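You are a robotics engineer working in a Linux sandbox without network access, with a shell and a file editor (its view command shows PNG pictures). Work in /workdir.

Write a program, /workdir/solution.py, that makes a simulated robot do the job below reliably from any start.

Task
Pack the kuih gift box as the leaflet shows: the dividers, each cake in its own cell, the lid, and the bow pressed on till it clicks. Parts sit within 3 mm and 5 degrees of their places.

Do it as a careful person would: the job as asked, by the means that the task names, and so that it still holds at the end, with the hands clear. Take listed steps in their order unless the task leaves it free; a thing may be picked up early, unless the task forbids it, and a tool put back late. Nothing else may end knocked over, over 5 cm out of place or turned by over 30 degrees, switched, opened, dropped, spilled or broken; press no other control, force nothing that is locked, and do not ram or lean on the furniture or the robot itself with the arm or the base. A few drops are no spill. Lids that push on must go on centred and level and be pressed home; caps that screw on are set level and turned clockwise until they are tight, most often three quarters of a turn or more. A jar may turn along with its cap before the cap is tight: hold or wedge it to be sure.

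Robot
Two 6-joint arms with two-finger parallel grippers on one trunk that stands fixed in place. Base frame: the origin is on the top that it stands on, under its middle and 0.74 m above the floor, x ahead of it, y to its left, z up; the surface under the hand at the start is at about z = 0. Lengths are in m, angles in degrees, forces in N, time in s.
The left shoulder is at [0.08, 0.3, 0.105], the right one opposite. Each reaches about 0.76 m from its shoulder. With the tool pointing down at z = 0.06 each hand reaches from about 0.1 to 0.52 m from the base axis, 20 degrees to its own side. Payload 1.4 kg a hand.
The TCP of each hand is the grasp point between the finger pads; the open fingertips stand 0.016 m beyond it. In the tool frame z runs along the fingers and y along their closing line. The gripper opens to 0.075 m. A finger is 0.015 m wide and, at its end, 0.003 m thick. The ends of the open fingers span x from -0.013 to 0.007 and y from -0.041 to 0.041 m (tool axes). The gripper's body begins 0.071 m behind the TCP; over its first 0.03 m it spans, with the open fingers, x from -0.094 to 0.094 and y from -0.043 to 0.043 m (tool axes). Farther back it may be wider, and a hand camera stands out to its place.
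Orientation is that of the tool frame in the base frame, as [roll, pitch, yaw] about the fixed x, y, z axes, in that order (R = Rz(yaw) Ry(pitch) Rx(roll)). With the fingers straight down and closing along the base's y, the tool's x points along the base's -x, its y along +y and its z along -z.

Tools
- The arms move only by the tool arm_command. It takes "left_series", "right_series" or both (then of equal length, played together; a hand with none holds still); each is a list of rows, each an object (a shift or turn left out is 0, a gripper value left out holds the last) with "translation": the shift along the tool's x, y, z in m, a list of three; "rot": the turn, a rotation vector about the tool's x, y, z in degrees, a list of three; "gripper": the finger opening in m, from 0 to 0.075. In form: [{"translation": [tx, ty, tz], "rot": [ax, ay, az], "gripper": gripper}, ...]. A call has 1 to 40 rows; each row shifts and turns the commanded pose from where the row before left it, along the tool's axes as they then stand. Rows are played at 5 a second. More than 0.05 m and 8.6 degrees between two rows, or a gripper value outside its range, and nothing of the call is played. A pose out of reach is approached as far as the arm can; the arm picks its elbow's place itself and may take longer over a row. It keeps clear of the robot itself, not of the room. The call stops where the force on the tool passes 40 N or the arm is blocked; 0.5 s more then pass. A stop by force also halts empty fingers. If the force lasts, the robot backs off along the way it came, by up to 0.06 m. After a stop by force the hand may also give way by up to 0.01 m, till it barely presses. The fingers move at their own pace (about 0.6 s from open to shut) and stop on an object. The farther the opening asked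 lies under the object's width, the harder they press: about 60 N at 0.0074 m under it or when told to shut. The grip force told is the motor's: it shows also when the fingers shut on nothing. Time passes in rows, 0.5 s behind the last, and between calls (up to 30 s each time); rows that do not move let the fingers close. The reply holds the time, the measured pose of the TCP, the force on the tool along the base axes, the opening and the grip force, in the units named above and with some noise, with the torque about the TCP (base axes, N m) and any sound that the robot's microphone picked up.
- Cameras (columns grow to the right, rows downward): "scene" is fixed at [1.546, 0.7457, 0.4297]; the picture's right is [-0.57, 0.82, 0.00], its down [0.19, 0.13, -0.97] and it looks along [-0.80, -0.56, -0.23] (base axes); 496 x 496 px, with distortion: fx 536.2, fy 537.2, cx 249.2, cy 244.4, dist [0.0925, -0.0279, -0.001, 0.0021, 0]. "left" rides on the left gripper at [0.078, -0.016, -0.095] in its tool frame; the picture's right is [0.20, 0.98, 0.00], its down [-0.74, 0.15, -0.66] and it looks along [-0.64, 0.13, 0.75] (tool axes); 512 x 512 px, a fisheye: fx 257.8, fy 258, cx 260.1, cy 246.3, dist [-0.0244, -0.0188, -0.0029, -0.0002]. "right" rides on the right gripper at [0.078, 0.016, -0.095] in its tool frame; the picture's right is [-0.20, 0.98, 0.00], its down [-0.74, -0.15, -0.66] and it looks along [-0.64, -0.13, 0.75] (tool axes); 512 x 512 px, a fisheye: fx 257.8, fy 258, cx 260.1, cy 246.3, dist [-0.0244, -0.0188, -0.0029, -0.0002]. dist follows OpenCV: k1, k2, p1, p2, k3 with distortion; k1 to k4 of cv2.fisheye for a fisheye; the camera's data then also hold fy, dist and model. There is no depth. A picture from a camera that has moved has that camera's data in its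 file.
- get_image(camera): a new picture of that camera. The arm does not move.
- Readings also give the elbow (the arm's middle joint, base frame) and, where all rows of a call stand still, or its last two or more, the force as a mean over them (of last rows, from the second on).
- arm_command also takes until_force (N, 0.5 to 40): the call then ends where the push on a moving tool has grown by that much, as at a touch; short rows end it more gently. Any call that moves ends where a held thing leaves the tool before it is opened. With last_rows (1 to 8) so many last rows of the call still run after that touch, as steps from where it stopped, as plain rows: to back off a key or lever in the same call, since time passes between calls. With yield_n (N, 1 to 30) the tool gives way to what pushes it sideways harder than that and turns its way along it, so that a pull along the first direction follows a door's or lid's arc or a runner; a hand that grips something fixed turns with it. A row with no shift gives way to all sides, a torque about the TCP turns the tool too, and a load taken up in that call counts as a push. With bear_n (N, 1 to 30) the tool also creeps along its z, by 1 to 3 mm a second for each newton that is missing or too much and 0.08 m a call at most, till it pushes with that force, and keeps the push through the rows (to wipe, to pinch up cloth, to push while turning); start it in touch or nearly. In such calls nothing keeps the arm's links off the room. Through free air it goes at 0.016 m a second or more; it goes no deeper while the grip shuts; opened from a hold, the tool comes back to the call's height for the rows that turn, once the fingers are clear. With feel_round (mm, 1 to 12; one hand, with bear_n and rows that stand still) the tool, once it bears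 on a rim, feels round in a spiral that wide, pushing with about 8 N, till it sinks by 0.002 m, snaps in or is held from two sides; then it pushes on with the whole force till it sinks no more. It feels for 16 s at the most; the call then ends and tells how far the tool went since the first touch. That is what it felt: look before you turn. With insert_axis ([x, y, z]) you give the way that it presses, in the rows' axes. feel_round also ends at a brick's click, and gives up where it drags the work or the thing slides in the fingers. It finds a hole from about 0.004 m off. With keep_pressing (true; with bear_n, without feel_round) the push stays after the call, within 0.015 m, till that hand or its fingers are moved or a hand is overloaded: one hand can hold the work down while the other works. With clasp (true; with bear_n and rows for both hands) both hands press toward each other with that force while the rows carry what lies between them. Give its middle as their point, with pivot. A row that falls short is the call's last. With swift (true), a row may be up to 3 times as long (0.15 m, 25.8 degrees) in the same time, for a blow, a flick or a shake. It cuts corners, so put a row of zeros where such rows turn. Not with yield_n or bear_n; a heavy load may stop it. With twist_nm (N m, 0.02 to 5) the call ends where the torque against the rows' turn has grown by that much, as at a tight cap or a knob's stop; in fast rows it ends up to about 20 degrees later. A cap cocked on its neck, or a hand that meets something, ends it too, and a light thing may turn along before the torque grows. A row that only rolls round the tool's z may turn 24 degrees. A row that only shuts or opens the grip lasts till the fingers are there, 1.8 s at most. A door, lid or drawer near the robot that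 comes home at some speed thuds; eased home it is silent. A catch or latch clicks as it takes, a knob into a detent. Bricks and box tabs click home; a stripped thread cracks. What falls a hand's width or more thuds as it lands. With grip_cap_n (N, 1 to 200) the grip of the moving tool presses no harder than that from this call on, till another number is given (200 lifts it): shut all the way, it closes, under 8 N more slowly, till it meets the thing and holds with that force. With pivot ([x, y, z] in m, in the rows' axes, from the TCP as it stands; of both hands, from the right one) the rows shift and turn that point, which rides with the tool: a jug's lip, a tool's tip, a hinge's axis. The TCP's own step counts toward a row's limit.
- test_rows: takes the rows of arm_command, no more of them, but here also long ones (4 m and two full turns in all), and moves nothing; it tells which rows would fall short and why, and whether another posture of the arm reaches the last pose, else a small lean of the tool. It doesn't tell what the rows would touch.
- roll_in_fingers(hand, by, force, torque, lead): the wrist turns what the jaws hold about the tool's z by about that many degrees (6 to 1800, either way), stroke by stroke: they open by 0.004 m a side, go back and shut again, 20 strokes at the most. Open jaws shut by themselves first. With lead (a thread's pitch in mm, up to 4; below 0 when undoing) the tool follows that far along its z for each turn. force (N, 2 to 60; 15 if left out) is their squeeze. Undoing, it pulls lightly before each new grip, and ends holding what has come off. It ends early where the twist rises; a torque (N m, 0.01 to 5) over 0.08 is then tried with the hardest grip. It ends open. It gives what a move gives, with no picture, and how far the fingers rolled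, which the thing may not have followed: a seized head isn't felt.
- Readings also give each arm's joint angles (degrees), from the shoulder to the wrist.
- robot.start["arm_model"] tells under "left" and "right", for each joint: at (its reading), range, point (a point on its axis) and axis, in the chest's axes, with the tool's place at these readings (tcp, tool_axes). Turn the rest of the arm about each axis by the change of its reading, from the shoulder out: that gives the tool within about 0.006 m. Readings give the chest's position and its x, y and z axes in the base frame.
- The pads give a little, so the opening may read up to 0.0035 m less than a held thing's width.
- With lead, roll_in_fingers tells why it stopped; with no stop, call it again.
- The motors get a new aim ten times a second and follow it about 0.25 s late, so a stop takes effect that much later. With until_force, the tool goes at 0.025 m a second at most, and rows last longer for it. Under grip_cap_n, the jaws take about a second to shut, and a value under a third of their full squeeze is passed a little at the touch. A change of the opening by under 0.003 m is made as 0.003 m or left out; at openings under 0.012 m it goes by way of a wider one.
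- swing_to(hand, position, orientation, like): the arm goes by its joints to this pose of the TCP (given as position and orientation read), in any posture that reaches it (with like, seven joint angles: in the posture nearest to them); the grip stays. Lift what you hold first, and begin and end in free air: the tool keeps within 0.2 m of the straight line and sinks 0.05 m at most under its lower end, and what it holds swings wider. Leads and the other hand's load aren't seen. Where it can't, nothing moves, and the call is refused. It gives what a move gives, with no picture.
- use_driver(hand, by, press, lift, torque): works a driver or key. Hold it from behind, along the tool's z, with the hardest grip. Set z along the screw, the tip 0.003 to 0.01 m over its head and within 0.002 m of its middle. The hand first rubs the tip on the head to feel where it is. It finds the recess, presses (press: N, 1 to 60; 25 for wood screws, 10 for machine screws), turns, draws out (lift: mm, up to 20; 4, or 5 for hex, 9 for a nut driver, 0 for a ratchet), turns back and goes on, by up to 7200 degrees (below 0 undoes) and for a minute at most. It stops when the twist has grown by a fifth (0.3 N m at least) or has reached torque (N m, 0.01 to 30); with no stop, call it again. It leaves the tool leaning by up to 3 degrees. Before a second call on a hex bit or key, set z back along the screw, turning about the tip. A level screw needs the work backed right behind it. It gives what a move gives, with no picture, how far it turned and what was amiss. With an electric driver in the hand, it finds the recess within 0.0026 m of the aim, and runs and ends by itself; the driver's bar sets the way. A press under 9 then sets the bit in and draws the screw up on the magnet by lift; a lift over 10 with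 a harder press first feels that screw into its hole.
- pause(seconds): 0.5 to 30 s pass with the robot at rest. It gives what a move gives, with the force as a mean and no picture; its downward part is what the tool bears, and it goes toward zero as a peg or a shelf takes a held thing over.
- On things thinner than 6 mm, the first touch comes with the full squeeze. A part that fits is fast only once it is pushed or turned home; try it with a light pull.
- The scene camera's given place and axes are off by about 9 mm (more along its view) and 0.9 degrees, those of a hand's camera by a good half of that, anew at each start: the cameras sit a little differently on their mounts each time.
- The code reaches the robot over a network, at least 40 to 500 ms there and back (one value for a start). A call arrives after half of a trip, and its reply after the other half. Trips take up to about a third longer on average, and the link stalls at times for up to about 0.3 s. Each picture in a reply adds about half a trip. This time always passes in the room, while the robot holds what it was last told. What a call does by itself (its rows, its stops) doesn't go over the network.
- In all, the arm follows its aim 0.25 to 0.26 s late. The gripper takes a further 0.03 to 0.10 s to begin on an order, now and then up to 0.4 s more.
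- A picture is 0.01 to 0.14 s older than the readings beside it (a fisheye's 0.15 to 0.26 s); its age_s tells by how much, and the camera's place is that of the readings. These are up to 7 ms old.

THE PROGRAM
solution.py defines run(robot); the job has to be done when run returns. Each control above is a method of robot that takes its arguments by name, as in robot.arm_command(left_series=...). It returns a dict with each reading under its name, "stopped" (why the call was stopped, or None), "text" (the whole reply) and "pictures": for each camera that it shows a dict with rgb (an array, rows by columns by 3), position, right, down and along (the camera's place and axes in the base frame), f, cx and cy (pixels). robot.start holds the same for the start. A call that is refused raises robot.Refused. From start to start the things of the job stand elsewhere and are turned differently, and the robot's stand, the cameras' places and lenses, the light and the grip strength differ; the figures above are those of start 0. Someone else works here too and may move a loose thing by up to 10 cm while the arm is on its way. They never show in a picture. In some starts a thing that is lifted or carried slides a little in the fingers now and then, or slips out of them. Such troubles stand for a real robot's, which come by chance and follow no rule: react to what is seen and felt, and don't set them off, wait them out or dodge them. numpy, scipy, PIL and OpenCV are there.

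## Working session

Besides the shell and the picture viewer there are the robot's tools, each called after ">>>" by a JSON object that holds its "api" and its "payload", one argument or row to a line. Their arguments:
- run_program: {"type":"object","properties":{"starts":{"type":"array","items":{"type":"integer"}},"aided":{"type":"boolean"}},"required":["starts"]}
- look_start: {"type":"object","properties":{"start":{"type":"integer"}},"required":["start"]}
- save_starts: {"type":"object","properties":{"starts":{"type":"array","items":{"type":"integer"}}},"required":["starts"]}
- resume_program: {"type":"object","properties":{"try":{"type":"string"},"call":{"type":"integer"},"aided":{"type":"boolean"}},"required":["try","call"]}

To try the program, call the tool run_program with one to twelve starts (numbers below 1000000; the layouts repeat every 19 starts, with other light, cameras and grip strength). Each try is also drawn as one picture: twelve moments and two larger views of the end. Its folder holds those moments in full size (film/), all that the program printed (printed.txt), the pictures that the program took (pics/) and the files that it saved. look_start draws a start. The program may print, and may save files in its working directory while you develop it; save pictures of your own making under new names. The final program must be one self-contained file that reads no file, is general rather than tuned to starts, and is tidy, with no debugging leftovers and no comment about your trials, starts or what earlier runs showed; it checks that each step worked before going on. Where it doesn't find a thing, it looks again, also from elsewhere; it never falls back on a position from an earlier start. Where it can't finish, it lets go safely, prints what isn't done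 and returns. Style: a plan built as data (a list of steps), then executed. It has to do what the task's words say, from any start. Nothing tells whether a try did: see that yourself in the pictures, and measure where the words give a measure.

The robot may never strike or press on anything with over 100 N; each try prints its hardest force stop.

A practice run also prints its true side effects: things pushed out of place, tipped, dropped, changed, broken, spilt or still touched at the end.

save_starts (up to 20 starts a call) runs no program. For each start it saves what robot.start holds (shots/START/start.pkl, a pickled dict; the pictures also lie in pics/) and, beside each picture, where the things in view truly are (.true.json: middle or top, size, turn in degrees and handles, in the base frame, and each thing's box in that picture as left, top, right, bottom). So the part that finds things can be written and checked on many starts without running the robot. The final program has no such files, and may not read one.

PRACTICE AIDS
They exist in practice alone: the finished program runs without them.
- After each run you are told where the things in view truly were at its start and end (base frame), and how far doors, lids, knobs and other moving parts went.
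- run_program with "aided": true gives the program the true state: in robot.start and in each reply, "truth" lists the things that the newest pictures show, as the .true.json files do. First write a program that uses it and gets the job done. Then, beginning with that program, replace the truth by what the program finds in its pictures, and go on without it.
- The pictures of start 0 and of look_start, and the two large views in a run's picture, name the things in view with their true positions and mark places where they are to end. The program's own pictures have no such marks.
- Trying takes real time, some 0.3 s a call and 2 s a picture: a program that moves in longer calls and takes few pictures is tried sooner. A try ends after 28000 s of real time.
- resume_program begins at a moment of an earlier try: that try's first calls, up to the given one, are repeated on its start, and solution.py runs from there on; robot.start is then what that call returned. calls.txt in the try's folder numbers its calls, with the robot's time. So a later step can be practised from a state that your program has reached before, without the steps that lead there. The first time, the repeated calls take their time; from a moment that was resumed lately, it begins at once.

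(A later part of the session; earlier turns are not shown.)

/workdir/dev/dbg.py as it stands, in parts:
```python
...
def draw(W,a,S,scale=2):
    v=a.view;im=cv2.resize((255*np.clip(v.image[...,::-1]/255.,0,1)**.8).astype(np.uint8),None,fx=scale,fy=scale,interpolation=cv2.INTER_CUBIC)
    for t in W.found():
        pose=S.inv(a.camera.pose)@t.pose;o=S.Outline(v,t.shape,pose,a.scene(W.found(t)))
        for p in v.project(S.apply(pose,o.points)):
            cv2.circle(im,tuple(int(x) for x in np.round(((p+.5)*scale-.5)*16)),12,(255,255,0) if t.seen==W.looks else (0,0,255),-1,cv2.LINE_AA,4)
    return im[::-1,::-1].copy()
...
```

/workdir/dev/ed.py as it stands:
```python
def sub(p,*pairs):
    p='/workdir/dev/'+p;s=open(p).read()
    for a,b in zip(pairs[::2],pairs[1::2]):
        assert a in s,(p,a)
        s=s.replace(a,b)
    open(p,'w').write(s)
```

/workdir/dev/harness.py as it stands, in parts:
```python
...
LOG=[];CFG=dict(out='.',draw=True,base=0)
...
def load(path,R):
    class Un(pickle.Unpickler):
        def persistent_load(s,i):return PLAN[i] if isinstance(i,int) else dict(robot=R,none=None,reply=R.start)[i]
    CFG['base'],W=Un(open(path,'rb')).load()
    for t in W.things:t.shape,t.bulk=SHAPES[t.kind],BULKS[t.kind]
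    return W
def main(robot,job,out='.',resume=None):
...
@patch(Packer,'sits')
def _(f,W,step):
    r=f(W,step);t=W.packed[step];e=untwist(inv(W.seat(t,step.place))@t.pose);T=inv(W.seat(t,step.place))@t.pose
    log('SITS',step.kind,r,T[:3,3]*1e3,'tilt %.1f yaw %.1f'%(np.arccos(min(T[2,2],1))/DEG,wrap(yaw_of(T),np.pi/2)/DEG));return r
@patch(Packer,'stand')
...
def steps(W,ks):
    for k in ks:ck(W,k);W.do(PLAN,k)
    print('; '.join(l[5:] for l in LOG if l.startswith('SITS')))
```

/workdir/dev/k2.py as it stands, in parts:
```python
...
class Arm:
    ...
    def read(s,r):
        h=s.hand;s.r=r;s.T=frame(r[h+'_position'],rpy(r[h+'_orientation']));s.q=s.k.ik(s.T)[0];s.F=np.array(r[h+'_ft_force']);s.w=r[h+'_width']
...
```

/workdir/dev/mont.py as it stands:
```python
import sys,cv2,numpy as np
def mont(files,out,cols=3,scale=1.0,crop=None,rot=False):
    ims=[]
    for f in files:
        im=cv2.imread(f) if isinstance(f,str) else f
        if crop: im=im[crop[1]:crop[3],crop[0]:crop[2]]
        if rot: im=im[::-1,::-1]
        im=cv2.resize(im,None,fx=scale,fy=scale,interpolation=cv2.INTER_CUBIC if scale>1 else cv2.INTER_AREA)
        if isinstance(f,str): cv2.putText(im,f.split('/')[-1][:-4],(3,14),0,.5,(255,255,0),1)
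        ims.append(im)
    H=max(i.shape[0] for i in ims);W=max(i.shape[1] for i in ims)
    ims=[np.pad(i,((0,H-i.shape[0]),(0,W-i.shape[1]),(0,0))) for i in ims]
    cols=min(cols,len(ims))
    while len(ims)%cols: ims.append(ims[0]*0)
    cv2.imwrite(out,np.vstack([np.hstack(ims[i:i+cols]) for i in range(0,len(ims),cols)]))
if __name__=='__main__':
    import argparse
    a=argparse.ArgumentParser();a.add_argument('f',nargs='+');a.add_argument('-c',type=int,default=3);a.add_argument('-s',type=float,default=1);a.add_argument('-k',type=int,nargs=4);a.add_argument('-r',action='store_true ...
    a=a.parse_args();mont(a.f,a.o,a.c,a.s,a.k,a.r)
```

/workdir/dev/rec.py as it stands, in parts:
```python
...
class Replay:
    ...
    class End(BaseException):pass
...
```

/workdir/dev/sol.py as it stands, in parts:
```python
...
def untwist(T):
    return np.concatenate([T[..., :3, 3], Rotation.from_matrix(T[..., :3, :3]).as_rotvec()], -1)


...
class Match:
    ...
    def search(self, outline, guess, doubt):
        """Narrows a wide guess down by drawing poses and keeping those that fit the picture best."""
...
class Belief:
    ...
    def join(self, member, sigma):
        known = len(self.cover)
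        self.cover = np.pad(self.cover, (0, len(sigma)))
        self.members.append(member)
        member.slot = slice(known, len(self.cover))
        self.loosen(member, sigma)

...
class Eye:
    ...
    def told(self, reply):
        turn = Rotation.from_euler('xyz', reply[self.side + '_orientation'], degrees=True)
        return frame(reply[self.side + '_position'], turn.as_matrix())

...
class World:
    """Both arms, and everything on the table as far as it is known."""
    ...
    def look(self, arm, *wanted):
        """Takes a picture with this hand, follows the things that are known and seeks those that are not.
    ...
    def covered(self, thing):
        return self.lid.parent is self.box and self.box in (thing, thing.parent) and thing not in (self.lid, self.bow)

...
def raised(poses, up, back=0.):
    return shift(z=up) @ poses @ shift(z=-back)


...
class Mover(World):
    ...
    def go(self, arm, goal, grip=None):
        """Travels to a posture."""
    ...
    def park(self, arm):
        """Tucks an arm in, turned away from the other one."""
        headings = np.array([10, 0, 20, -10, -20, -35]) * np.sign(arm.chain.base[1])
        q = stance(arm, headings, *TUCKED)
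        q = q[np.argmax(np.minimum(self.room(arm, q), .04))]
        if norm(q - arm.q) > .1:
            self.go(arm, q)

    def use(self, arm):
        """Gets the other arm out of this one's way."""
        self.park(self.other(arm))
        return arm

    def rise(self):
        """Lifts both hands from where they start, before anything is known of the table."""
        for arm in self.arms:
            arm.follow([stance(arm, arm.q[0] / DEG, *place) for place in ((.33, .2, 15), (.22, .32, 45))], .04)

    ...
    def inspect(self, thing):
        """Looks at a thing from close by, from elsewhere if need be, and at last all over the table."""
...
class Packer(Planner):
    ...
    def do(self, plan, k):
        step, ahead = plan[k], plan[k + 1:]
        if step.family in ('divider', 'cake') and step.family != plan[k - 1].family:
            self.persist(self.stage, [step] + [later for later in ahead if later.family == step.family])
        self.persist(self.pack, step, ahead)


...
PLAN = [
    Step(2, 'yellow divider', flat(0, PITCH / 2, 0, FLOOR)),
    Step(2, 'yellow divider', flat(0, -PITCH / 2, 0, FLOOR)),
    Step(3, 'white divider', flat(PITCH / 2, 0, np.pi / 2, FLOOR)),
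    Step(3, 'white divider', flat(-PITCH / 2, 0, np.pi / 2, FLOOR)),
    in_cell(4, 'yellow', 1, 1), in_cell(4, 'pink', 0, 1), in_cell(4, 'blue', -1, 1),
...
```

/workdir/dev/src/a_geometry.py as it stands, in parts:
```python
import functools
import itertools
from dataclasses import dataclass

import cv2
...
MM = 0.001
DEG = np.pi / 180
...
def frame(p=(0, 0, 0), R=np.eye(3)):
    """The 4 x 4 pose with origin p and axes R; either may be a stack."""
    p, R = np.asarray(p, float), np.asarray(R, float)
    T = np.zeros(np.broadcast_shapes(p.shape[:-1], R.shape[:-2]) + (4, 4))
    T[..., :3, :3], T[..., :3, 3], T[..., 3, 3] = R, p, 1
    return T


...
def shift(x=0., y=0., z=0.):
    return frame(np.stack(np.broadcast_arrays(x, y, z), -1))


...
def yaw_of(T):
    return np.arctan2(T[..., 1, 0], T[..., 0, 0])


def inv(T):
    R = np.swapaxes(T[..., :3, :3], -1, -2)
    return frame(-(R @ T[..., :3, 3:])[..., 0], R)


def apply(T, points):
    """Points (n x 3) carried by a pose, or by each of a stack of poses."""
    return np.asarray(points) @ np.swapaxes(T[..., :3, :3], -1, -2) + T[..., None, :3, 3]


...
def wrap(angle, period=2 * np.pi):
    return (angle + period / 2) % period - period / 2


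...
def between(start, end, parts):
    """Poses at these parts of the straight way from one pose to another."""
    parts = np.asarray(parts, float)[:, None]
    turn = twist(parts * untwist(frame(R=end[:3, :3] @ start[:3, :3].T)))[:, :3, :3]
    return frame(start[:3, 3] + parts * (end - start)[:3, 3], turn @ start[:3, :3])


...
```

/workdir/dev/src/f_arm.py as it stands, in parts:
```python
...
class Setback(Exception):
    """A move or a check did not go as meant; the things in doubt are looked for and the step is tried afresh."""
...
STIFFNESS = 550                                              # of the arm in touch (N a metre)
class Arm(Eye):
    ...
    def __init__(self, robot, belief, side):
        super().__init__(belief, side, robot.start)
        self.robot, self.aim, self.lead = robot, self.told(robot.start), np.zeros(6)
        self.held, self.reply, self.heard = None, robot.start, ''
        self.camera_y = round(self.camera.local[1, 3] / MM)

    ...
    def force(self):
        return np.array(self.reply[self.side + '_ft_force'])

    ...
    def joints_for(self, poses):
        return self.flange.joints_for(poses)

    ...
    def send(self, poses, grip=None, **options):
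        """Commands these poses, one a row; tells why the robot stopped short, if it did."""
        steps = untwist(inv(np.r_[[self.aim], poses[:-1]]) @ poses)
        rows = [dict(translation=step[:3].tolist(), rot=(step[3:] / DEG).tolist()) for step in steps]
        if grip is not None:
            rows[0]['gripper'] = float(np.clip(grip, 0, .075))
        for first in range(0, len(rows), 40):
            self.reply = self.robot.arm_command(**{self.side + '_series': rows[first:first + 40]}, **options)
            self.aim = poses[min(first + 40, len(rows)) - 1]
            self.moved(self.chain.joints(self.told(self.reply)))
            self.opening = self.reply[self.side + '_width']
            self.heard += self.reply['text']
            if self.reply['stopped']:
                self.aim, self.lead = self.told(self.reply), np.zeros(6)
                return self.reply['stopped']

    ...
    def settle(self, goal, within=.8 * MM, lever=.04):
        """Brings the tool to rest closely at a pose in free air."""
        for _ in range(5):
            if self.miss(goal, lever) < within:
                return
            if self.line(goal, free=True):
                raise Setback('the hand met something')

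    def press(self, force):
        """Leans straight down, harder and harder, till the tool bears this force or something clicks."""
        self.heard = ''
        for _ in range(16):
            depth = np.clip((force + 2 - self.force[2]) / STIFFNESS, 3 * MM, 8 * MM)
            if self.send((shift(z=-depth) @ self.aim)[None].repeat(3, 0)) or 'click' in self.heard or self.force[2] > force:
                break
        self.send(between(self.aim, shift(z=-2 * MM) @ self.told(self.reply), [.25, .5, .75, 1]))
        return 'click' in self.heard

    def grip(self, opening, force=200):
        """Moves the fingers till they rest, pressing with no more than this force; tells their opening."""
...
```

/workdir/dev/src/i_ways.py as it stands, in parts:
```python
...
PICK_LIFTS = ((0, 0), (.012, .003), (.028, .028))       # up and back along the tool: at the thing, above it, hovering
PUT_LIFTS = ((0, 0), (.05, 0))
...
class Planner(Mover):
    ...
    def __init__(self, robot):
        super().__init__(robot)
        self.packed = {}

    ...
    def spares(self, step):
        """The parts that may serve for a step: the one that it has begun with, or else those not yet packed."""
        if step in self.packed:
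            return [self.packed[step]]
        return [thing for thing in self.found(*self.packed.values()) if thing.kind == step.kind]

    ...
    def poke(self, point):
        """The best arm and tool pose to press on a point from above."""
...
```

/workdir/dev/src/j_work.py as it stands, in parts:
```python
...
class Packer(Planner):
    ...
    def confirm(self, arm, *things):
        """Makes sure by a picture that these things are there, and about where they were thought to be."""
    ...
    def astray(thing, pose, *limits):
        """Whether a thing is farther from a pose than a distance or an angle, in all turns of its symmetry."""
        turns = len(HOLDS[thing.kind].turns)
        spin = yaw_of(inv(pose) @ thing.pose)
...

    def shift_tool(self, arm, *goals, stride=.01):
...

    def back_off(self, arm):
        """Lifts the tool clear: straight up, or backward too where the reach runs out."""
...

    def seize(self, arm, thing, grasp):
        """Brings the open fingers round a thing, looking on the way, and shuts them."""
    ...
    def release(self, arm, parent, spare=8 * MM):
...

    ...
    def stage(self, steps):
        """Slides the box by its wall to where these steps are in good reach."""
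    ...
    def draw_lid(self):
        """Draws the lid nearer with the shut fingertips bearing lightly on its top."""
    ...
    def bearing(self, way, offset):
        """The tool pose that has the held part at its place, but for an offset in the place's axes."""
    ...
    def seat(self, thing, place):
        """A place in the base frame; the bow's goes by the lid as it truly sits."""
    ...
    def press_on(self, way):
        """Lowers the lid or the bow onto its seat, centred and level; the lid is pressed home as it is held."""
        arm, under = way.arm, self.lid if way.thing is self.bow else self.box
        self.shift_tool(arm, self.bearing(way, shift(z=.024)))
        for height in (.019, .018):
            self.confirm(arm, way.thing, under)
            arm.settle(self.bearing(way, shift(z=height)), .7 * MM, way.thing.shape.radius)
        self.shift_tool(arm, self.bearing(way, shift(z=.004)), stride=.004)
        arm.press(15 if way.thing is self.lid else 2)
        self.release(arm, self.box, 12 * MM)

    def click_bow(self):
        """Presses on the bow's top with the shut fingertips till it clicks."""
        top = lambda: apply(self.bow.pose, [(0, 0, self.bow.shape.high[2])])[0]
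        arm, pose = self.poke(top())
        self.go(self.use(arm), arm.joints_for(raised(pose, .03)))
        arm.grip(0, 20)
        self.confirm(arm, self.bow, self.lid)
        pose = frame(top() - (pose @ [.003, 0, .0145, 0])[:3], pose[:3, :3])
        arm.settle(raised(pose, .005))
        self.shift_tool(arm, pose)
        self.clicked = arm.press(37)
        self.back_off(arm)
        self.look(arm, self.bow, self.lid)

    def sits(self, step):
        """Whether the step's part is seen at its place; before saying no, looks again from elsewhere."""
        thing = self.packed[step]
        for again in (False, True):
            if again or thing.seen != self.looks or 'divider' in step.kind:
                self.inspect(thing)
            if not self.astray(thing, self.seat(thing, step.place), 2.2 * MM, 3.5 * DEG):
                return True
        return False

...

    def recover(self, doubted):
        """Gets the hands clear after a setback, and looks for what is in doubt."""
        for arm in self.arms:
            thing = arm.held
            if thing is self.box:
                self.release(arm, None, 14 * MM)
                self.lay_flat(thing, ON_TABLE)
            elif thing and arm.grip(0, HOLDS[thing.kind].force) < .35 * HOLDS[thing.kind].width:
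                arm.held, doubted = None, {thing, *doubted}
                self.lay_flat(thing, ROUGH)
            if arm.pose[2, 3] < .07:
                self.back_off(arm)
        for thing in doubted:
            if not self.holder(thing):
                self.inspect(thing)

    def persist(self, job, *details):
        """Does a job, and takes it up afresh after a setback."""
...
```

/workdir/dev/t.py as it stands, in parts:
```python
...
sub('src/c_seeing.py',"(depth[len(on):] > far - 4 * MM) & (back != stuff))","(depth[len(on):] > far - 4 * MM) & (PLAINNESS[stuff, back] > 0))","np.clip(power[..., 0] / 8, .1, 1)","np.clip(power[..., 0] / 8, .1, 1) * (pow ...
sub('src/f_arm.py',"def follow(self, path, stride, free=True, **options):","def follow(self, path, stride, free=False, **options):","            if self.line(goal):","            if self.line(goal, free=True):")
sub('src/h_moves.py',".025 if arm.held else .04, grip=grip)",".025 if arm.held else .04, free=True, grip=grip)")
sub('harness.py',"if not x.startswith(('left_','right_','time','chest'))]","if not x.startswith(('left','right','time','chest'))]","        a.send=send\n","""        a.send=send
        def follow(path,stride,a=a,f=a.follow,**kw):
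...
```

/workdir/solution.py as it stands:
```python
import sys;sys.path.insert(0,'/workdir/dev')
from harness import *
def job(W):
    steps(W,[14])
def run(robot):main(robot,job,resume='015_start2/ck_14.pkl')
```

```bash
cd /workdir/dev; python3 - <<'E'
from ed import sub
sub('src/f_arm.py',"""        self.heard = ''
        for _ in range(16):
            depth = np.clip((force + 2 - self.force[2]) / STIFFNESS, 3 * MM, 8 * MM)
            if self.send((shift(z=-depth) @ self.aim)[None].repeat(3, 0)) or 'click' in self.heard or self.force[2] > force:
                break
        self.send(between(self.aim, shift(z=-2 * MM) @ self.told(self.reply), [.25, .5, .75, 1]))
        return 'click' in self.heard
""","""        clicks = self.clicks
        for _ in range(16):
            depth = np.clip((force + 2 - self.force[2]) / STIFFNESS, 3 * MM, 8 * MM)
            if self.send((shift(z=-depth) @ self.aim)[None].repeat(3, 0)) or self.clicks > clicks or self.force[2] > force:
                break
        self.send(between(self.aim, shift(z=-2 * MM) @ self.told(self.reply), [.25, .5, .75, 1]))
""",
"self.held, self.reply, self.heard = None, robot.start, ''","self.held, self.reply, self.clicks = None, robot.start, 0",
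"            self.heard += self.reply['text']\n","            self.clicks += bool(re.search('heard:.*(snap|click)', self.reply['text']))\n")
sub('src/a_geometry.py',"import itertools\n","import itertools\nimport re\n")
E
grep -h -o "heard:.*" ../runs/*/log.txt | sort | uniq -c; cat x1.py
```

```text
      1 heard: snap
import sys;sys.path.insert(0,'/workdir/dev')
from harness import *
def job(W):
    W.rise();W.survey();ck(W,'s')
    W.stage(PLAN[:4]);say('staged',W.box.pose[:2,3]*1e3,yaw_of(W.box.pose)/DEG)
    for k,step in enumerate(PLAN[:13]):
        ck(W,k)
        if k==4:W.stage(PLAN[4:13]);say('staged',W.box.pose[:2,3]*1e3,yaw_of(W.box.pose)/DEG)
        way=W.way(step);log('STEP',k,step.kind,way.arm.side,way.cost,untwist(way.grasp)/U)
        W.fetch(way)
        (W.slot_divider if k<4 else W.set_cake)(way);W.packed[step]=way.thing
        W.look(way.arm,way.thing,W.box);e=err(W,way)
        if k<4:W.inspect(way.thing)
        say(k,step.kind,'%.1f'%way.cost,e,err(W,way))
    ck(W,13)
def run(robot):main(robot,job)
```

```bash
cd /workdir/dev; cat rec.py; python3 - <<'E'
import pickle
L=pickle.load(open('../runs/019_start2/rec.pkl','rb'))
print(type(L),len(L))
x=L[1] if isinstance(L,tuple) else L
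for e in x:
    if 'snap' in str(e)[:5000]:
        print(str(e)[:2500]);break
E
```

```text
"""dev only: records every reply, so that a try can be replayed offline."""
import pickle,time,traceback,numpy as np,cv2
class Recorder:
    def __init__(s,robot):s.robot=robot;s.start=robot.start;s.Refused=robot.Refused;s.log=[];s.truth={}
    def __getattr__(s,name):
        def call(**kw):
            r=getattr(s.robot,name)(**kw);s.log.append((name,kw,r));return r
        return call
    def save(s):pickle.dump((s.start,s.log),open('rec.pkl','wb'))
class Replay:
    class Refused(Exception):pass
    class End(BaseException):pass
    def __init__(s,path):s.start,s.log=pickle.load(open(path,'rb'));s.n=0
    def __getattr__(s,name):
        def call(**kw):
            if s.n>=len(s.log) or s.log[s.n][0]!=name:raise Replay.End(s.n)
            s.n+=1;return s.log[s.n-1][2]
        return call
<class 'tuple'> 2
('arm_command', {'right_series': [{'translation': [4.3743697783316104e-05, 0.00014895312105422942, 0.007998493574207122], 'rot': [0.0, 0.0, 0.0]}, {'translation': [0.0, 0.0, 0.0], 'rot': [0.0, 0.0, 0.0]}, {'translation': [0.0, 0.0, 0.0], 'rot': [0.0, 0.0, 0.0]}]}, {'stopped': None, 'text': "time: 154.1\nleft_position: [0.2574, 0.3362, 0.3201]\nleft_orientation: [179.8, 44.8, -170.3]\nleft_ft_force: [0.2, -0.2, 0.5]\nleft_mean force: [0.07, -0.31, -0.54]\nleft_torque: [-0.01, -0.02, 0.01]\nleft_width: 0.015\nleft_grip_force: 0.1\nleft_joint angles: [-10.6, -29.0, 0.0, 85.4, 78.9, 89.6, -0.6]\nleft_elbow: [-0.046, 0.2802, 0.3359]\nright_position: [0.3192, -0.2647, 0.0937]\nright_orientation: [-179.1, 0.9, -173.2]\nright_ft_force: [5.0, -0.1, 12.6]\nright_mean force: [4.67, 0.02, 14.53]\nright_torque: [0.06, 0.16, 0.0]\nright_width: 0.0\nright_grip_force: 44.0\nright_joint angles: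 [8.1, 6.9, 0.0, 104.2, 68.0, 90.9, 1.3]\nright_elbow: [0.1109, -0.2928, 0.367]\nright joints allow a turn about the tool's z of: [120.0, -120.0]\nchest position: [-0.0001, 0.0, 0.105]\nchest axes: [[1.0, 0.0, 0.0001], [0.0, 1.0, -0.0001], [-0.0001, 0.0001, 1.0]]\nheard: snap", 'time': 154.1, 'left_position': [0.2574, 0.3362, 0.3201], 'left_orientation': [179.8, 44.8, -170.3], 'left_ft_force': [0.2, -0.2, 0.5], 'left_mean force': [0.07, -0.31, -0.54], 'left_torque': [-0.01, -0.02, 0.01], 'left_width': 0.015, 'left_grip_force': 0.1, 'left_joint angles': [-10.6, -29.0, 0.0, 85.4, 78.9, 89.6, -0.6], 'left_elbow': [-0.046, 0.2802, 0.3359], 'right_position': [0.3192, -0.2647, 0.0937], 'right_orientation': [-179.1, 0.9, -173.2], 'right_ft_force': [5.0, -0.1, 12.6], 'right_mean force': [4.67, 0.02, 14.53], 'right_torque': [0.06, 0.16, 0.0], 'right_width': 0.0, 'right_grip_force': 44.0, 'right_joint angles': [8.1, 6.9, 0.0, 104.2, 68.0, 90.9, 1.3], 'right_elbow': [0.1109, -0.2928, 0.367], "right joints allow a turn about the tool's z of": [120.0, -120.0], 'chest position': [-0.0001, 0.0, 0.105], 'chest axes': [[1.0, 0.0, 0.0001], [0.0, 1.0, -0.0001], [-0.0001, 0.0001, 1.0]], 'heard': 'snap', 'pictures': {}})
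```

```bash
cd /workdir/dev; python3 - <<'E'
from ed import sub
sub('src/a_geometry.py',"import re\n","")
sub('src/f_arm.py',"""self.clicks += bool(re.search('heard:.*(snap|click)', self.reply['text']))""",
"""self.clicks += any(sound in str(self.reply.get('heard')) for sound in ('snap', 'click'))""",
"return np.array(self.reply[self.side + '_ft_force'])","return np.array(self.reply.get(self.side + '_mean force', self.reply[self.side + '_ft_force']))")
s=open('src/j_work.py').read()
a=s.index("    def click_bow(self):");b=s.index("    def sits(self")
s=s[:a]+'''    def click_bow(self):
        """Presses on the bow's top with the shut fingertips till it clicks."""
        top = lambda: apply(self.bow.pose, [(0, 0, self.bow.shape.high[2])])[0]
        arm, pose = self.poke(top())
        self.go(self.use(arm), arm.joints_for(raised(pose, .03)))
        arm.grip(0, 20)
        self.confirm(arm, self.bow, self.lid)
        pose = frame(top() - (pose @ [.003, 0, .0145, 0])[:3], pose[:3, :3])
        arm.settle(raised(pose, .005))
        self.shift_tool(arm, pose)
        self.clicked = arm.press(37)
        self.back_off(arm)
        self.look(arm, self.bow, self.lid)

'''+s[b:]
a=s.index("    def sits(self");b=s.index("    def recover(self")
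s=s[:a]+'''    def sits(self, step, within=2.2 * MM):
        """Whether the step's part is seen at its place; before saying no, looks again from elsewhere."""
        thing = self.packed.get(step)
        if thing is None or thing.parent is not self.box:
            return False
        for again in (False, True):
            if again or thing.seen != self.looks or step.family == 'divider':
                self.inspect(thing)
            if not self.astray(thing, self.seat(thing, step.place), within, 3.5 * DEG):
                return True
        return False

    def choose(self, step, ahead):
        """A way to do a step; the lid or the box is first brought within reach where that is needed."""
        way = self.way(step)
        if step.kind == 'lid' and self.lid.parent is None and not (way and way.cost < 1.5):
            self.draw_lid()
            way = self.way(step)
        if way is None:
            self.stage([step] + [later for later in ahead if later.family == step.family])
            way = self.way(step)
        if way is None:
            raise Setback(f'there is no way to take the {step.kind} to its place', *self.spares(step))
        return way

    def bring(self, step, way):
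        """Takes a part and brings it to its place."""
        arm, thing = way.arm, way.thing
        if arm.held is None:
            self.seize(arm, thing, way.grasp)
            self.packed[step] = thing
            self.back_off(arm)
            self.confirm(arm, thing)
        self.go(self.use(arm), arm.joints_for(self.bearing(way, shift(z=PUT_LIFTS[-1][0]))))
        self.confirm(arm, thing, self.lid if thing is self.bow else self.box)
        dict(divider=self.slot_divider, cake=self.set_cake, lid=self.press_on, bow=self.press_on)[step.family](way)
        self.back_off(arm)
        self.look(arm, thing, *[self.box] * (not self.covered(self.box)))

    def pack(self, step, ahead):
        """Does a step, unless it is done, and checks it."""
        within = dict(lid=3.5, bow=3.5).get(step.kind, 2.2) * MM
        if not self.sits(step, within):
            self.bring(step, self.choose(step, ahead))
            if not self.sits(step, within):
                raise Setback(f'the {step.kind} does not sit right')
        if step.kind == 'bow' and not self.clicked:
            self.click_bow()
            if not (self.clicked and self.sits(step, within)):
                raise Setback('the bow has not clicked home')

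'''+s[b:]
s=s.replace("        arm.press(15 if way.thing is self.lid else 2)\n","        self.clicked = arm.press(15 if way.thing is self.lid else 2) and way.thing is self.bow\n")
s+='''
    def let_go(self):
        """Puts back what a hand still holds, and tucks both arms in."""
        for arm in self.arms:
            thing = arm.held
            try:
                if thing:
                    self.go(arm, arm.joints_for(raised(thing.home @ inv(thing.local), *PICK_LIFTS[-1])))
                    self.shift_tool(arm, *[raised(thing.home @ inv(thing.local), *lift) for lift in PICK_LIFTS[1::-1]])
            except (Setback, self.robot.Refused) as setback:
                print('Setback:', setback)
            if thing:
                self.release(arm, None)
        for arm in self.arms:
            self.persist(self.withdraw, arm)

    def withdraw(self, arm):
        if arm.pose[2, 3] < .07:
            self.back_off(arm)
        self.park(arm)
'''
open('src/j_work.py','w').write(s)
sub('src/f_arm.py',"[.25, .5, .75, 1]))\n","[.25, .5, .75, 1]))\n        return self.clicks > clicks\n")
sub('src/i_ways.py',"self.packed = {}","self.packed, self.clicked = {}, False")
sub('harness.py',"""def _(f,W,step):
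    r=f(W,step);t=W.packed[step];""","""def _(f,W,step,*a):
    r=f(W,step,*a);t=W.packed.get(step)
    if t is None or t.parent is not W.box:return r
    """,
"'tilt %.1f yaw %.1f'%(np.arccos(min(T[2,2],1))/DEG,wrap(yaw_of(T),np.pi/2)/DEG)","'%.1f %.1f'%(np.arccos(min(T[2,2],1))/DEG,wrap(yaw_of(T),np.pi/2)/DEG)",
"    print('; '.join(l[5:] for l in LOG if l.startswith('SITS')))\n","")
E
cat > xf.py <<'E'
import sys;sys.path.insert(0,'/workdir/dev')
from harness import *
def job(W):
    W.rise();W.persist(W.survey);steps(W,range(15));W.let_go()
def run(robot):main(robot,job)
E
python3 build.py xf.py
```

```text
(no output)
```

>>> {"api": "run_program", "payload": {
  "starts": [2]
}}

```text
start 2: the program ran to its end; ended at 319 s after 201 calls; force stops 0; side effects: none; picture: runs/020_start2/film.png
truly, at the start (base frame, m): gift box middle [0.315, -0.266, 0.019], turned -40.0 degrees; yellow divider middle [0.115, -0.179, 0.017], turned -11.0 degrees; yellow divider middle [0.121, -0.148, 0.017], turned -11.0 degrees; white divider middle [0.127, -0.117, 0.017], turned -11.0 degrees; white divider middle [0.133, -0.085, 0.017], turned -11.0 degrees; yellow tapioca cake middle [0.552, -0.418, 0.018], turned -82.0 degrees; pink layer cake middle [0.473, -0.369, 0.018], turned -75.0 degrees; blue rice cake middle [0.567, -0.482, 0.018], turned -79.0 degrees; green rice cake middle [0.537, -0.354, 0.018], turned -72.0 degrees; red bean cake middle [0.503, -0.497, 0.017], turned -76.0 degrees; green rice cake middle [0.601, -0.339, 0.018], turned -80.0 degrees; blue rice cake middle [0.632, -0.467, 0.018], turned -73.0 degrees; pink layer cake middle [0.488, -0.433, 0.018], turned -77.0 degrees; yellow tapioca cake middle [0.617, -0.403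, 0.018], turned -81.0 degrees; clear lid middle [0.317, 0.087, 0.016], turned 71.0 degrees; ribbon bow middle [0.456, -0.083, 0.018], turned 63.0 degrees
truly, at the end (base frame, m): gift box middle [0.314, -0.267, 0.019], turned -39.0 degrees; yellow divider middle [0.115, -0.18, 0.017], turned -11.0 degrees; yellow divider middle [0.287, -0.289, 0.033], turned -38.0 degrees; white divider middle [0.127, -0.117, 0.017], turned -11.0 degrees; white divider middle [0.133, -0.085, 0.017], turned -11.0 degrees; yellow tapioca cake middle [0.552, -0.418, 0.018], turned -82.0 degrees; pink layer cake middle [0.473, -0.369, 0.018], turned -75.0 degrees; blue rice cake middle [0.567, -0.482, 0.018], turned -79.0 degrees; green rice cake middle [0.537, -0.354, 0.018], turned -72.0 degrees; red bean cake middle [0.503, -0.497, 0.017], turned -76.0 degrees; green rice cake middle [0.601, -0.339, 0.018], turned -80.0 degrees; blue rice cake middle [0.632, -0.467, 0.018], turned -73.0 degrees; pink layer cake middle [0.488, -0.433, 0.018], turned -77.0 degrees; yellow tapioca cake middle [0.617, -0.403, 0.018], turned -81.0 degrees; clear lid middle [0.317, 0.087, 0.016], turned 71.0 degrees; ribbon bow middle [0.456, -0.083, 0.018], turned 63.0 degrees
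Setback: the yellow divider does not sit right
Setback: the yellow divider does not sit right
Setback: the yellow divider does not sit right
Setback: the yellow divider does not sit right
Setback: the yellow divider does not sit right
Setback: the yellow divider does not sit right
Setback: the yellow divider is not where it was
 in job
    W.rise();W.persist(W.survey);steps(W,range(15));W.let_go()
                                 ~~~~~^^^^^^^^^^^^^
  File "/workdir/dev/harness.py", line 87, in steps
    for k in ks:ck(W,k);W.do(PLAN,k)
                        ~~~~^^^^^^^^
  File "/workdir/dev/sol.py", line 1798, in do
    self.persist(self.pack, step, ahead)
    ~~~~~~~~~~~~^^^^^^^^^^^^^^^^^^^^^^^^
  File "/workdir/dev/sol.py", line 1792, in persist
    raise Setback('too many setbacks')
sol.Setback: too many setbacks

real 359s cpu 47s looks 76 calls 201
```

```bash
cd /workdir/runs/020_start2; grep -n "CK 0" log.txt; sed -n '/CK 0/,$p' log.txt | cut -c1-220 | head -64
```

```text
23:CK 0 22
CK 0 22
STAND 4 None 0s
WAY yellow divider right 0.6 tilt 0 at [-10.    0.   26.5]
  23 t49 l 4 p [254.6 338.5 327.1] lag [ 0.4 -1.2 -1. ] F [-0.2 -1.4 -1.3] w15.0 g0.0   miss [0.  2.3 0.1] 0.5
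  24 t52 r 13 p [ 112.4 -146.5   89.5] lag [ 0.4 -0.7 -2. ] F [ 0.7 -1.2  0.8] w17.3 g0.0   miss [-0.2  0.7  0.4] 0.4
look 10 right yd:66/388/1314/109  
  26 t54 r 6 p [ 112.4 -146.2   48.3] lag [-0.1 -1.1 -1.1] F [-0.6  0.4  0.7] w17.3 g0.1   miss [-0.2  1.  -0.2] 0.3
look 11 right yd:67/452/1930/110  
  28 t56 r 4 p [ 112.5 -146.8   32.9] lag [ 1.1 -1.3 -1.2] F [1.2 0.9 1.2] w17.3 g0.0   miss [-0.6  0.6 -0.3] 0.2
  29 t58 r 2 p [ 112.2 -147.2   32.1] lag [ 1.4 -0.8 -0.5] F [ 0.1 -1.3  0.1] w1.9 g57.9  
  30 t60 r 8 p [ 111.7 -147.1   82. ] lag [ 0.8 -0.6  1.4] F [-0.8 -0.9  1. ] w1.9 g58.2   miss [-0.  -0.  -0.2] 0.2
look 12 right yd:80/206/1505/109  inhand [-10.8  -0.9  25.4  -0.4 179.8   0.4]
  32 t64 r 14 p [ 291.4 -283.2   79.3] lag [ 1.8 -0.7  0.4] F [-2.6  0.8 -1. ] w1.9 g58.1   miss [-0.5 -0.6 -1.4] 0.4
look 13 right yd:92/208/1611/109 box:79/1310/11091/133  inhand [-10.9  -0.7  25.3  -0.3 179.8  -0.2]
  34 t66 r 5 p [ 285.  -277.6   68.5] lag [ 0.7 -0.2 -1.6] F [ 1.9 -1.   1.1] w1.9 g58.4   miss [-0.8  0.2 -0.2] 0.3
look 14 right yd:91/208/1639/109 box:78/1250/10134/135  inhand [-10.9  -0.6  25.3  -0.3 179.9  -0.4]
  36 t68 r 3 p [ 286.2 -277.8   66.2] lag [-0.5 -0.6 -2.5] F [-1.4 -0.8  0.7] w1.9 g58.0   miss [0.4 0.6 0.6] 0.4
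  37 t70 r 3 p [ 286.  -277.7   66.2] lag [-0.  -0.3 -0.1] F [ 2.2  0.1 -0.3] w1.9 g57.7   miss [0.2 0.1 0.6] 0.2
look 15 right yd:88/208/1636/109 box:75/1275/10842/131  inhand [-10.9  -0.6  25.2  -0.3 179.9  -0.6]
  39 t72 r 3 p [ 284.9 -277.6   64. ] lag [ 0.6 -0.4 -0.8] F [-1.6 -0.5  0. ] w1.9 g57.8   miss [-0.8  0.2 -0.6] 0.2
  40 t73 r 5 p [ 293.  -283.6   64. ] lag [ 0.7 -1.7 -0.2] F [-1.1  0.6 -0.9] w1.9 g57.5   miss [-1.1  0.5 -0.6] 0.3
  41 t77 r 15 p [ 291.  -282.3   31.9] lag [ 0.1 -0.8 -4.9] F [-1.  -0.4  3.6] w1.9 g58.4   miss [-0.5  0.8  3. ] 0.3
  42 t78 r 2 p [ 290.5 -282.2   28.8] lag [ 0.7 -0.9 -1.8] F [-0.5 -0.1  1.5] w10.9 g0.0  
  43 t80 r 8 p [ 290.4 -281.8   78.5] lag [-0.1 -0.2  2.2] F [-0.6  0.  -1.9] w10.9 g0.1   miss [ 0.1  0.3 -0.4] 0.1
look 16 right yd:70/296/1464/108 box:79/1290/10607/129  
  45 t84 r 13 p [ 295.2 -302.2  104.4] lag [ 0.5  0.4 -1.2] F [2.9 0.9 1.2] w10.9 g0.1   miss [-0.2 -0.4  2. ] 0.5
look 17 right yd:81/434/5564/110  
  47 t88 r 12 p [ 298.5 -305.3  119. ] lag [ 0.7 -2.1  1.2] F [-2.5 -0.1 -2.1] w10.9 g0.1   miss [-0.8  1.  -2. ] 0.4
look 18 right yd:91/336/1474/109  
SITS yellow divider False [-3.2  1.3 -0.5] 8.7 -0.0
SETBACK the yellow divider does not sit right
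  49 t92 r 10 p [ 328.7 -300.9  103.5] lag [ 0.1  0.7 -0.5] F [-1.7 -0.6 -0.9] w10.9 g0.0   miss [-0.4  0.4 -0.4] 0.1
look 19 right yd:89/418/3215/110  
  51 t94 r 7 p [ 318.9 -307.3  109.6] lag [-0.1 -0.8  0.8] F [-0.9  0.1 -0.8] w10.9 g0.1   miss [ 0.3 -0.3 -0. ] 0.4
look 20 right yd:79/374/2643/110  
SITS yellow divider False [-3.6  1.  -0.6] 8.1 -0.0
WAY yellow divider right 0.5 tilt 20 at [-11.9   0.   28. ]
  53 t98 r 9 p [ 290.4 -272.9   88.9] lag [-0.8 -0.4 -1.4] F [2.7 0.2 1.4] w16.9 g0.1   miss [1.3 0.5 2.2] 0.3
look 21 right yd:76/290/1492/107 MISSED pc 
  55 t100 r 7 p [ 294.5 -286.    50.6] lag [-0.   0.7 -0.1] F [2.  0.4 0.8] w16.9 g0.1   miss [ 0.4 -0.7  0.8] 0.3
look 22 right yd:60/406/1970/107 MISSED pc 
  57 t103 r 4 p [ 294.9 -287.7   32.8] lag [-0.4 -0.1 -0.5] F [1.2 0.6 1.3] w16.9 g0.0   miss [-0.  -0.1 -1.3] 0.5
  58 t104 r 3 p [ 294.9 -287.    34.2] lag [0.2 0.3 0.7] F [ 1.3 -0.1 -0.4] w16.9 g0.0   miss [ 0.2 -0.   0.2] 0.1
  59 t105 r 2 p [ 295.9 -286.7   34.7] lag [-0.7  0.5  0.2] F [1.1 0.2 0.3] w1.9 g57.8  
  60 t107 r 8 p [ 294.8 -286.8   84.4] lag [1.1 0.3 2.2] F [ 0.3  0.1 -0.9] w1.9 g58.2   miss [-1.3 -0.2 -0.3] 0.3
look 23 right yd:77/210/2016/109  inhand [  -0.5   -0.5   30.4    0.7 -159.5    1.1]
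  62 t109 r 3 p [ 291.6 -282.3   85.4] lag [-0.5  1.3 -1.1] F [2.5 0.2 1.1] w1.9 g58.4   miss [0.8 0.  1.8] 0.4
look 24 right yd:75/210/2064/109 box:73/1035/15301/139  inhand [  -0.3   -0.5   30.3    0.8 -159.5    1.4]
  64 t112 r 5 p [ 285.5 -277.3   71.6] lag [ 0.6  0.2 -1.8] F [-0.3 -0.1  1.4] w1.9 g58.5   miss [-0.7 -0.2 -0. ] 0.4
look 25 right yd:82/214/2073/109 box:73/990/16026/136 MISSED pc inhand [  -0.1   -0.5   30.3    0.8 -159.5    1.6]
  66 t114 r 3 p [ 284.9 -278.4   68.5] lag [ 1.3  0.5 -1.7] F [0.4 1.1 1.2] w1.9 g58.2   miss [-1.4 -0.5 -0.1] 0.3
  67 t115 r 3 p [ 285.1 -278.8   66.7] lag [2.7 1.4 1.3] F [-1.4  0.2 -1.5] w1.9 g58.0   miss [-1.3 -1.  -1.9] 0.7
  68 t116 r 3 p [ 286.6 -278.    68.9] lag [1.3 0.9 1.6] F [ 0.8  0.3 -0.9] w1.9 g58.5   miss [0.2 0.5 0.3] 0.3
look 26 right yd:81/212/2056/109 box:75/1000/16619/134 MISSED pc inhand [  -0.2   -0.5   30.3    0.9 -159.4    1.6]
  70 t119 r 6 p [ 293.8 -283.9   65.9] lag [ 2.2 -0.1  1. ] F [-2.7  1.7 -1.5] w1.9 g58.0   miss [-1.   0.2 -1.6] 0.3
  71 t122 r 15 p [ 294.3 -283.    58.1] lag [ -2.6  -0.2 -28.1] F [-4.1  0.1 26.3] w1.9 g57.8   miss [ 2.4  0.2 26.4] 1.5
  72 t124 r 2 p [ 293.6 -283.6   60. ] lag [ -1.9   1.1 -30. ] F [-0.8 -0.4  0.5] w10.9 g0.1  
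  73 t127 r 11 p [ 293.8 -284.1  109.4] lag [-0.4  0.3  2.5] F [ 0.6  0.8 -0.7] w10.9 g0.1   miss [ 0.2 -0.4 -0.6] 0.1
look 27 right yd:92/360/1340/110 box:77/1010/12365/132  
  75 t130 r 8 p [ 301.8 -303.7  108.6] lag [-0.6 -0.1  0.1] F [-3.1  0.3 -2.4] w10.9 g0.1   miss [ 0.3  0.1 -0.8] 0.3
look 28 right yd:91/374/3138/110  
  77 t133 r 7 p [ 303.2 -303.6  109. ] lag [ 1.3 -1.6  0.7] F [-2.4  0.2 -1.1] w10.9 g0.2   miss [-1.5  0.5 -1.5] 0.4
look 29 right yd:89/358/1713/107  
SITS yellow divider False [-0.4  1.   4.4] 8.1 0.5
```

```bash
cd /workdir/runs/020_start2; python3 -c "
import cv2;print(cv2.imread('L014.jpg').shape)"; cat ../../dev/dbg.py; python3 ../../dev/mont.py L015.jpg L016.jpg L017.jpg L018.jpg -c 2 -s .72
```

```text
(1024, 1024, 3)
import numpy as np,cv2
def short(t):return ''.join(w[0] for w in t.kind.split()) if ' ' in t.kind else t.kind
def tracks(W,only=None):return ' '.join('%s:%d/%d/%d/%d'%(short(t),t.latest.share*100,t.latest.length,t.latest.area,t.latest.agrees*100) for t in (only or W.things) if hasattr(t,'latest') and t.latest.length>0)
def draw(W,a,S,scale=2):
    v=a.view;im=cv2.resize((255*np.clip(v.image[...,::-1]/255.,0,1)**.8).astype(np.uint8),None,fx=scale,fy=scale,interpolation=cv2.INTER_CUBIC)
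    for t in W.found():
        pose=S.inv(a.camera.pose)@t.pose;o=S.Outline(v,t.shape,pose,a.scene(W.found(t)))
        for p in v.project(S.apply(pose,o.points)):
            cv2.circle(im,tuple(int(x) for x in np.round(((p+.5)*scale-.5)*16)),12,(255,255,0) if t.seen==W.looks else (0,0,255),-1,cv2.LINE_AA,4)
    return im[::-1,::-1].copy()
class Brief:
    def __init__(s,m):s.share,s.length,s.area,s.agrees=m.share,m.length,m.area,m.agrees
```

View /workdir/dev/v.png

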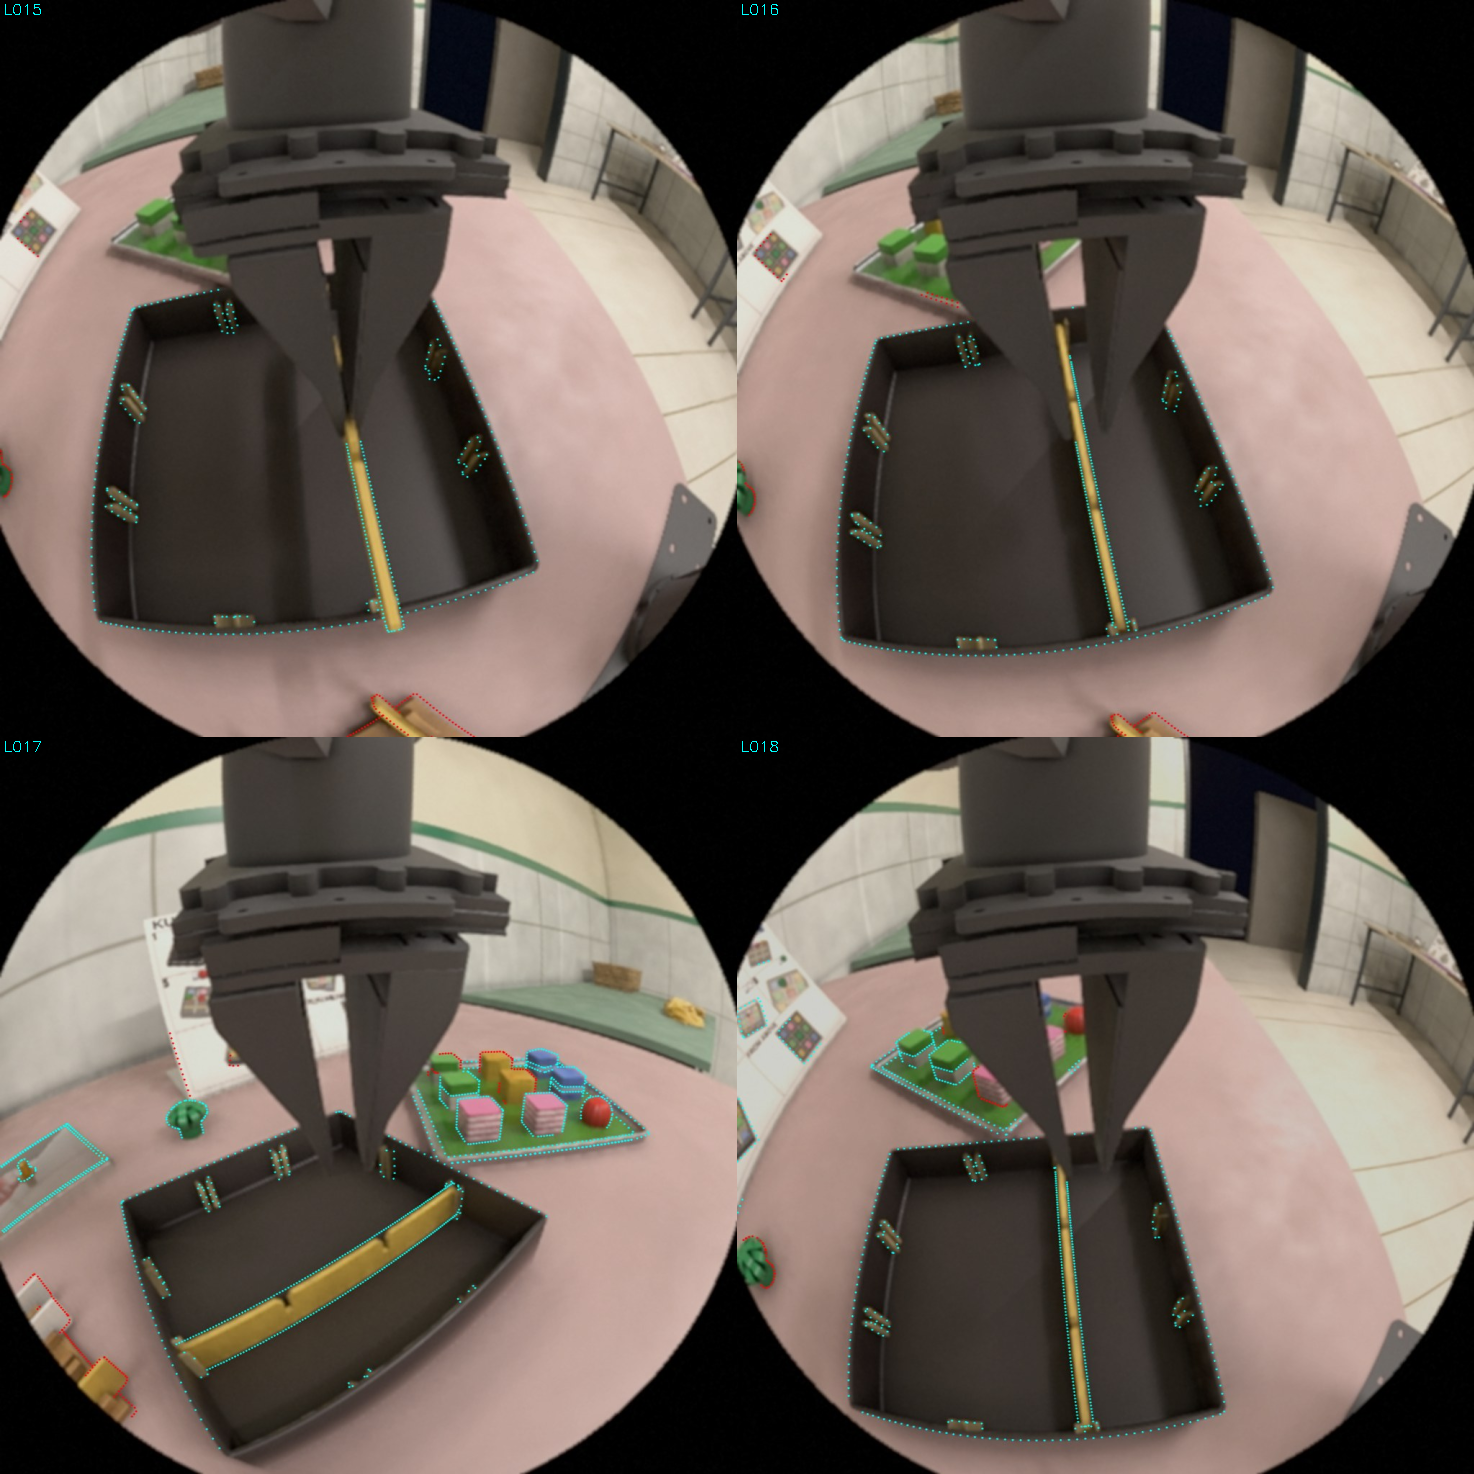

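```bash
cd /workdir/dev; cat rp.py; cat > t.py <<'E'
import sys;sys.path.insert(0,'/workdir/dev')
from harness import *
import mont
R=Replay('/workdir/runs/020_start2/rec.pkl');R.n=22
W=load('/workdir/runs/020_start2/ck_0.pkl',R);CFG.update(base=0,draw=False)
ims=[]
old=World.look
def look(W,arm,*w):
    r=old(W,arm,*w)
    if W.looks in (16,17,18):
        t=W.packed[PLAN[0]];print(W.looks,untwist(inv(PLAN[0].place)@t.local)/U, np.sqrt(np.diag(W.belief.cover)[t.slot])/U)
    if W.looks==17:
        keep=t.local;ims.append(dbg.draw(W,arm,sol,5));t.local=PLAN[0].place;ims.append(dbg.draw(W,arm,sol,5));t.local=keep
    if W.looks==18:raise Replay.End()
    return r
World.look=look
try:W.do(PLAN,0)
except Replay.End:pass
mont.mont(ims,'v.png',1,1,(500,1480,1950,2280))
E
python3 t.py
```

```text
from harness import *
import harness,importlib.util
run=sys.argv[1]
@patch(World,'look')
def _(f,W,arm,*wanted):
    r=harness_look(W,arm,*wanted)
    T=W.box.pose;fl=arm.flange
    print(W.looks,arm.side[0],'box',T[:3,3]*1e3,'%.1f'%(yaw_of(T)/DEG),dbg.tracks(W,[W.box]),'sur %.0f'%getattr(W.box,'sur',0),'tray',W.tray.pose[:2,3]*1e3,'cam',arm.camera.local[:3,3]*1e3,'j',fl.errors[:6]/DEG,'base',(fl.base.pose[:3,3]-arm.chain.base)*1e3)
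    return r
harness_look=World.look.orig
@patch(Eye,'accept')
def _(f,e,node,m,*a,**k):
    f(e,node,m,*a,**k);node.sur=m.surprise
src=open(f'../runs/{run}/solution.py').read();ns={};exec(src,ns)
import os;os.makedirs('/tmp/rp',exist_ok=True)
main(Replay(f'../runs/{run}/rec.pkl'),ns['job'],out='/tmp/rp')
16 [  0.    0.    0.3   0.    4.8 179.8] [0.5 0.5 3.  1.  1.5 0.3]
17 [  0.9   2.9   3.1   1.5 -11.7 179. ] [5.5 2.8 5.  2.6 2.5 2. ]
18 [ -3.2   1.3  -0.5   0.2 -13.7 179.5] [2.8 0.5 1.3 0.8 0.6 0.4]
```

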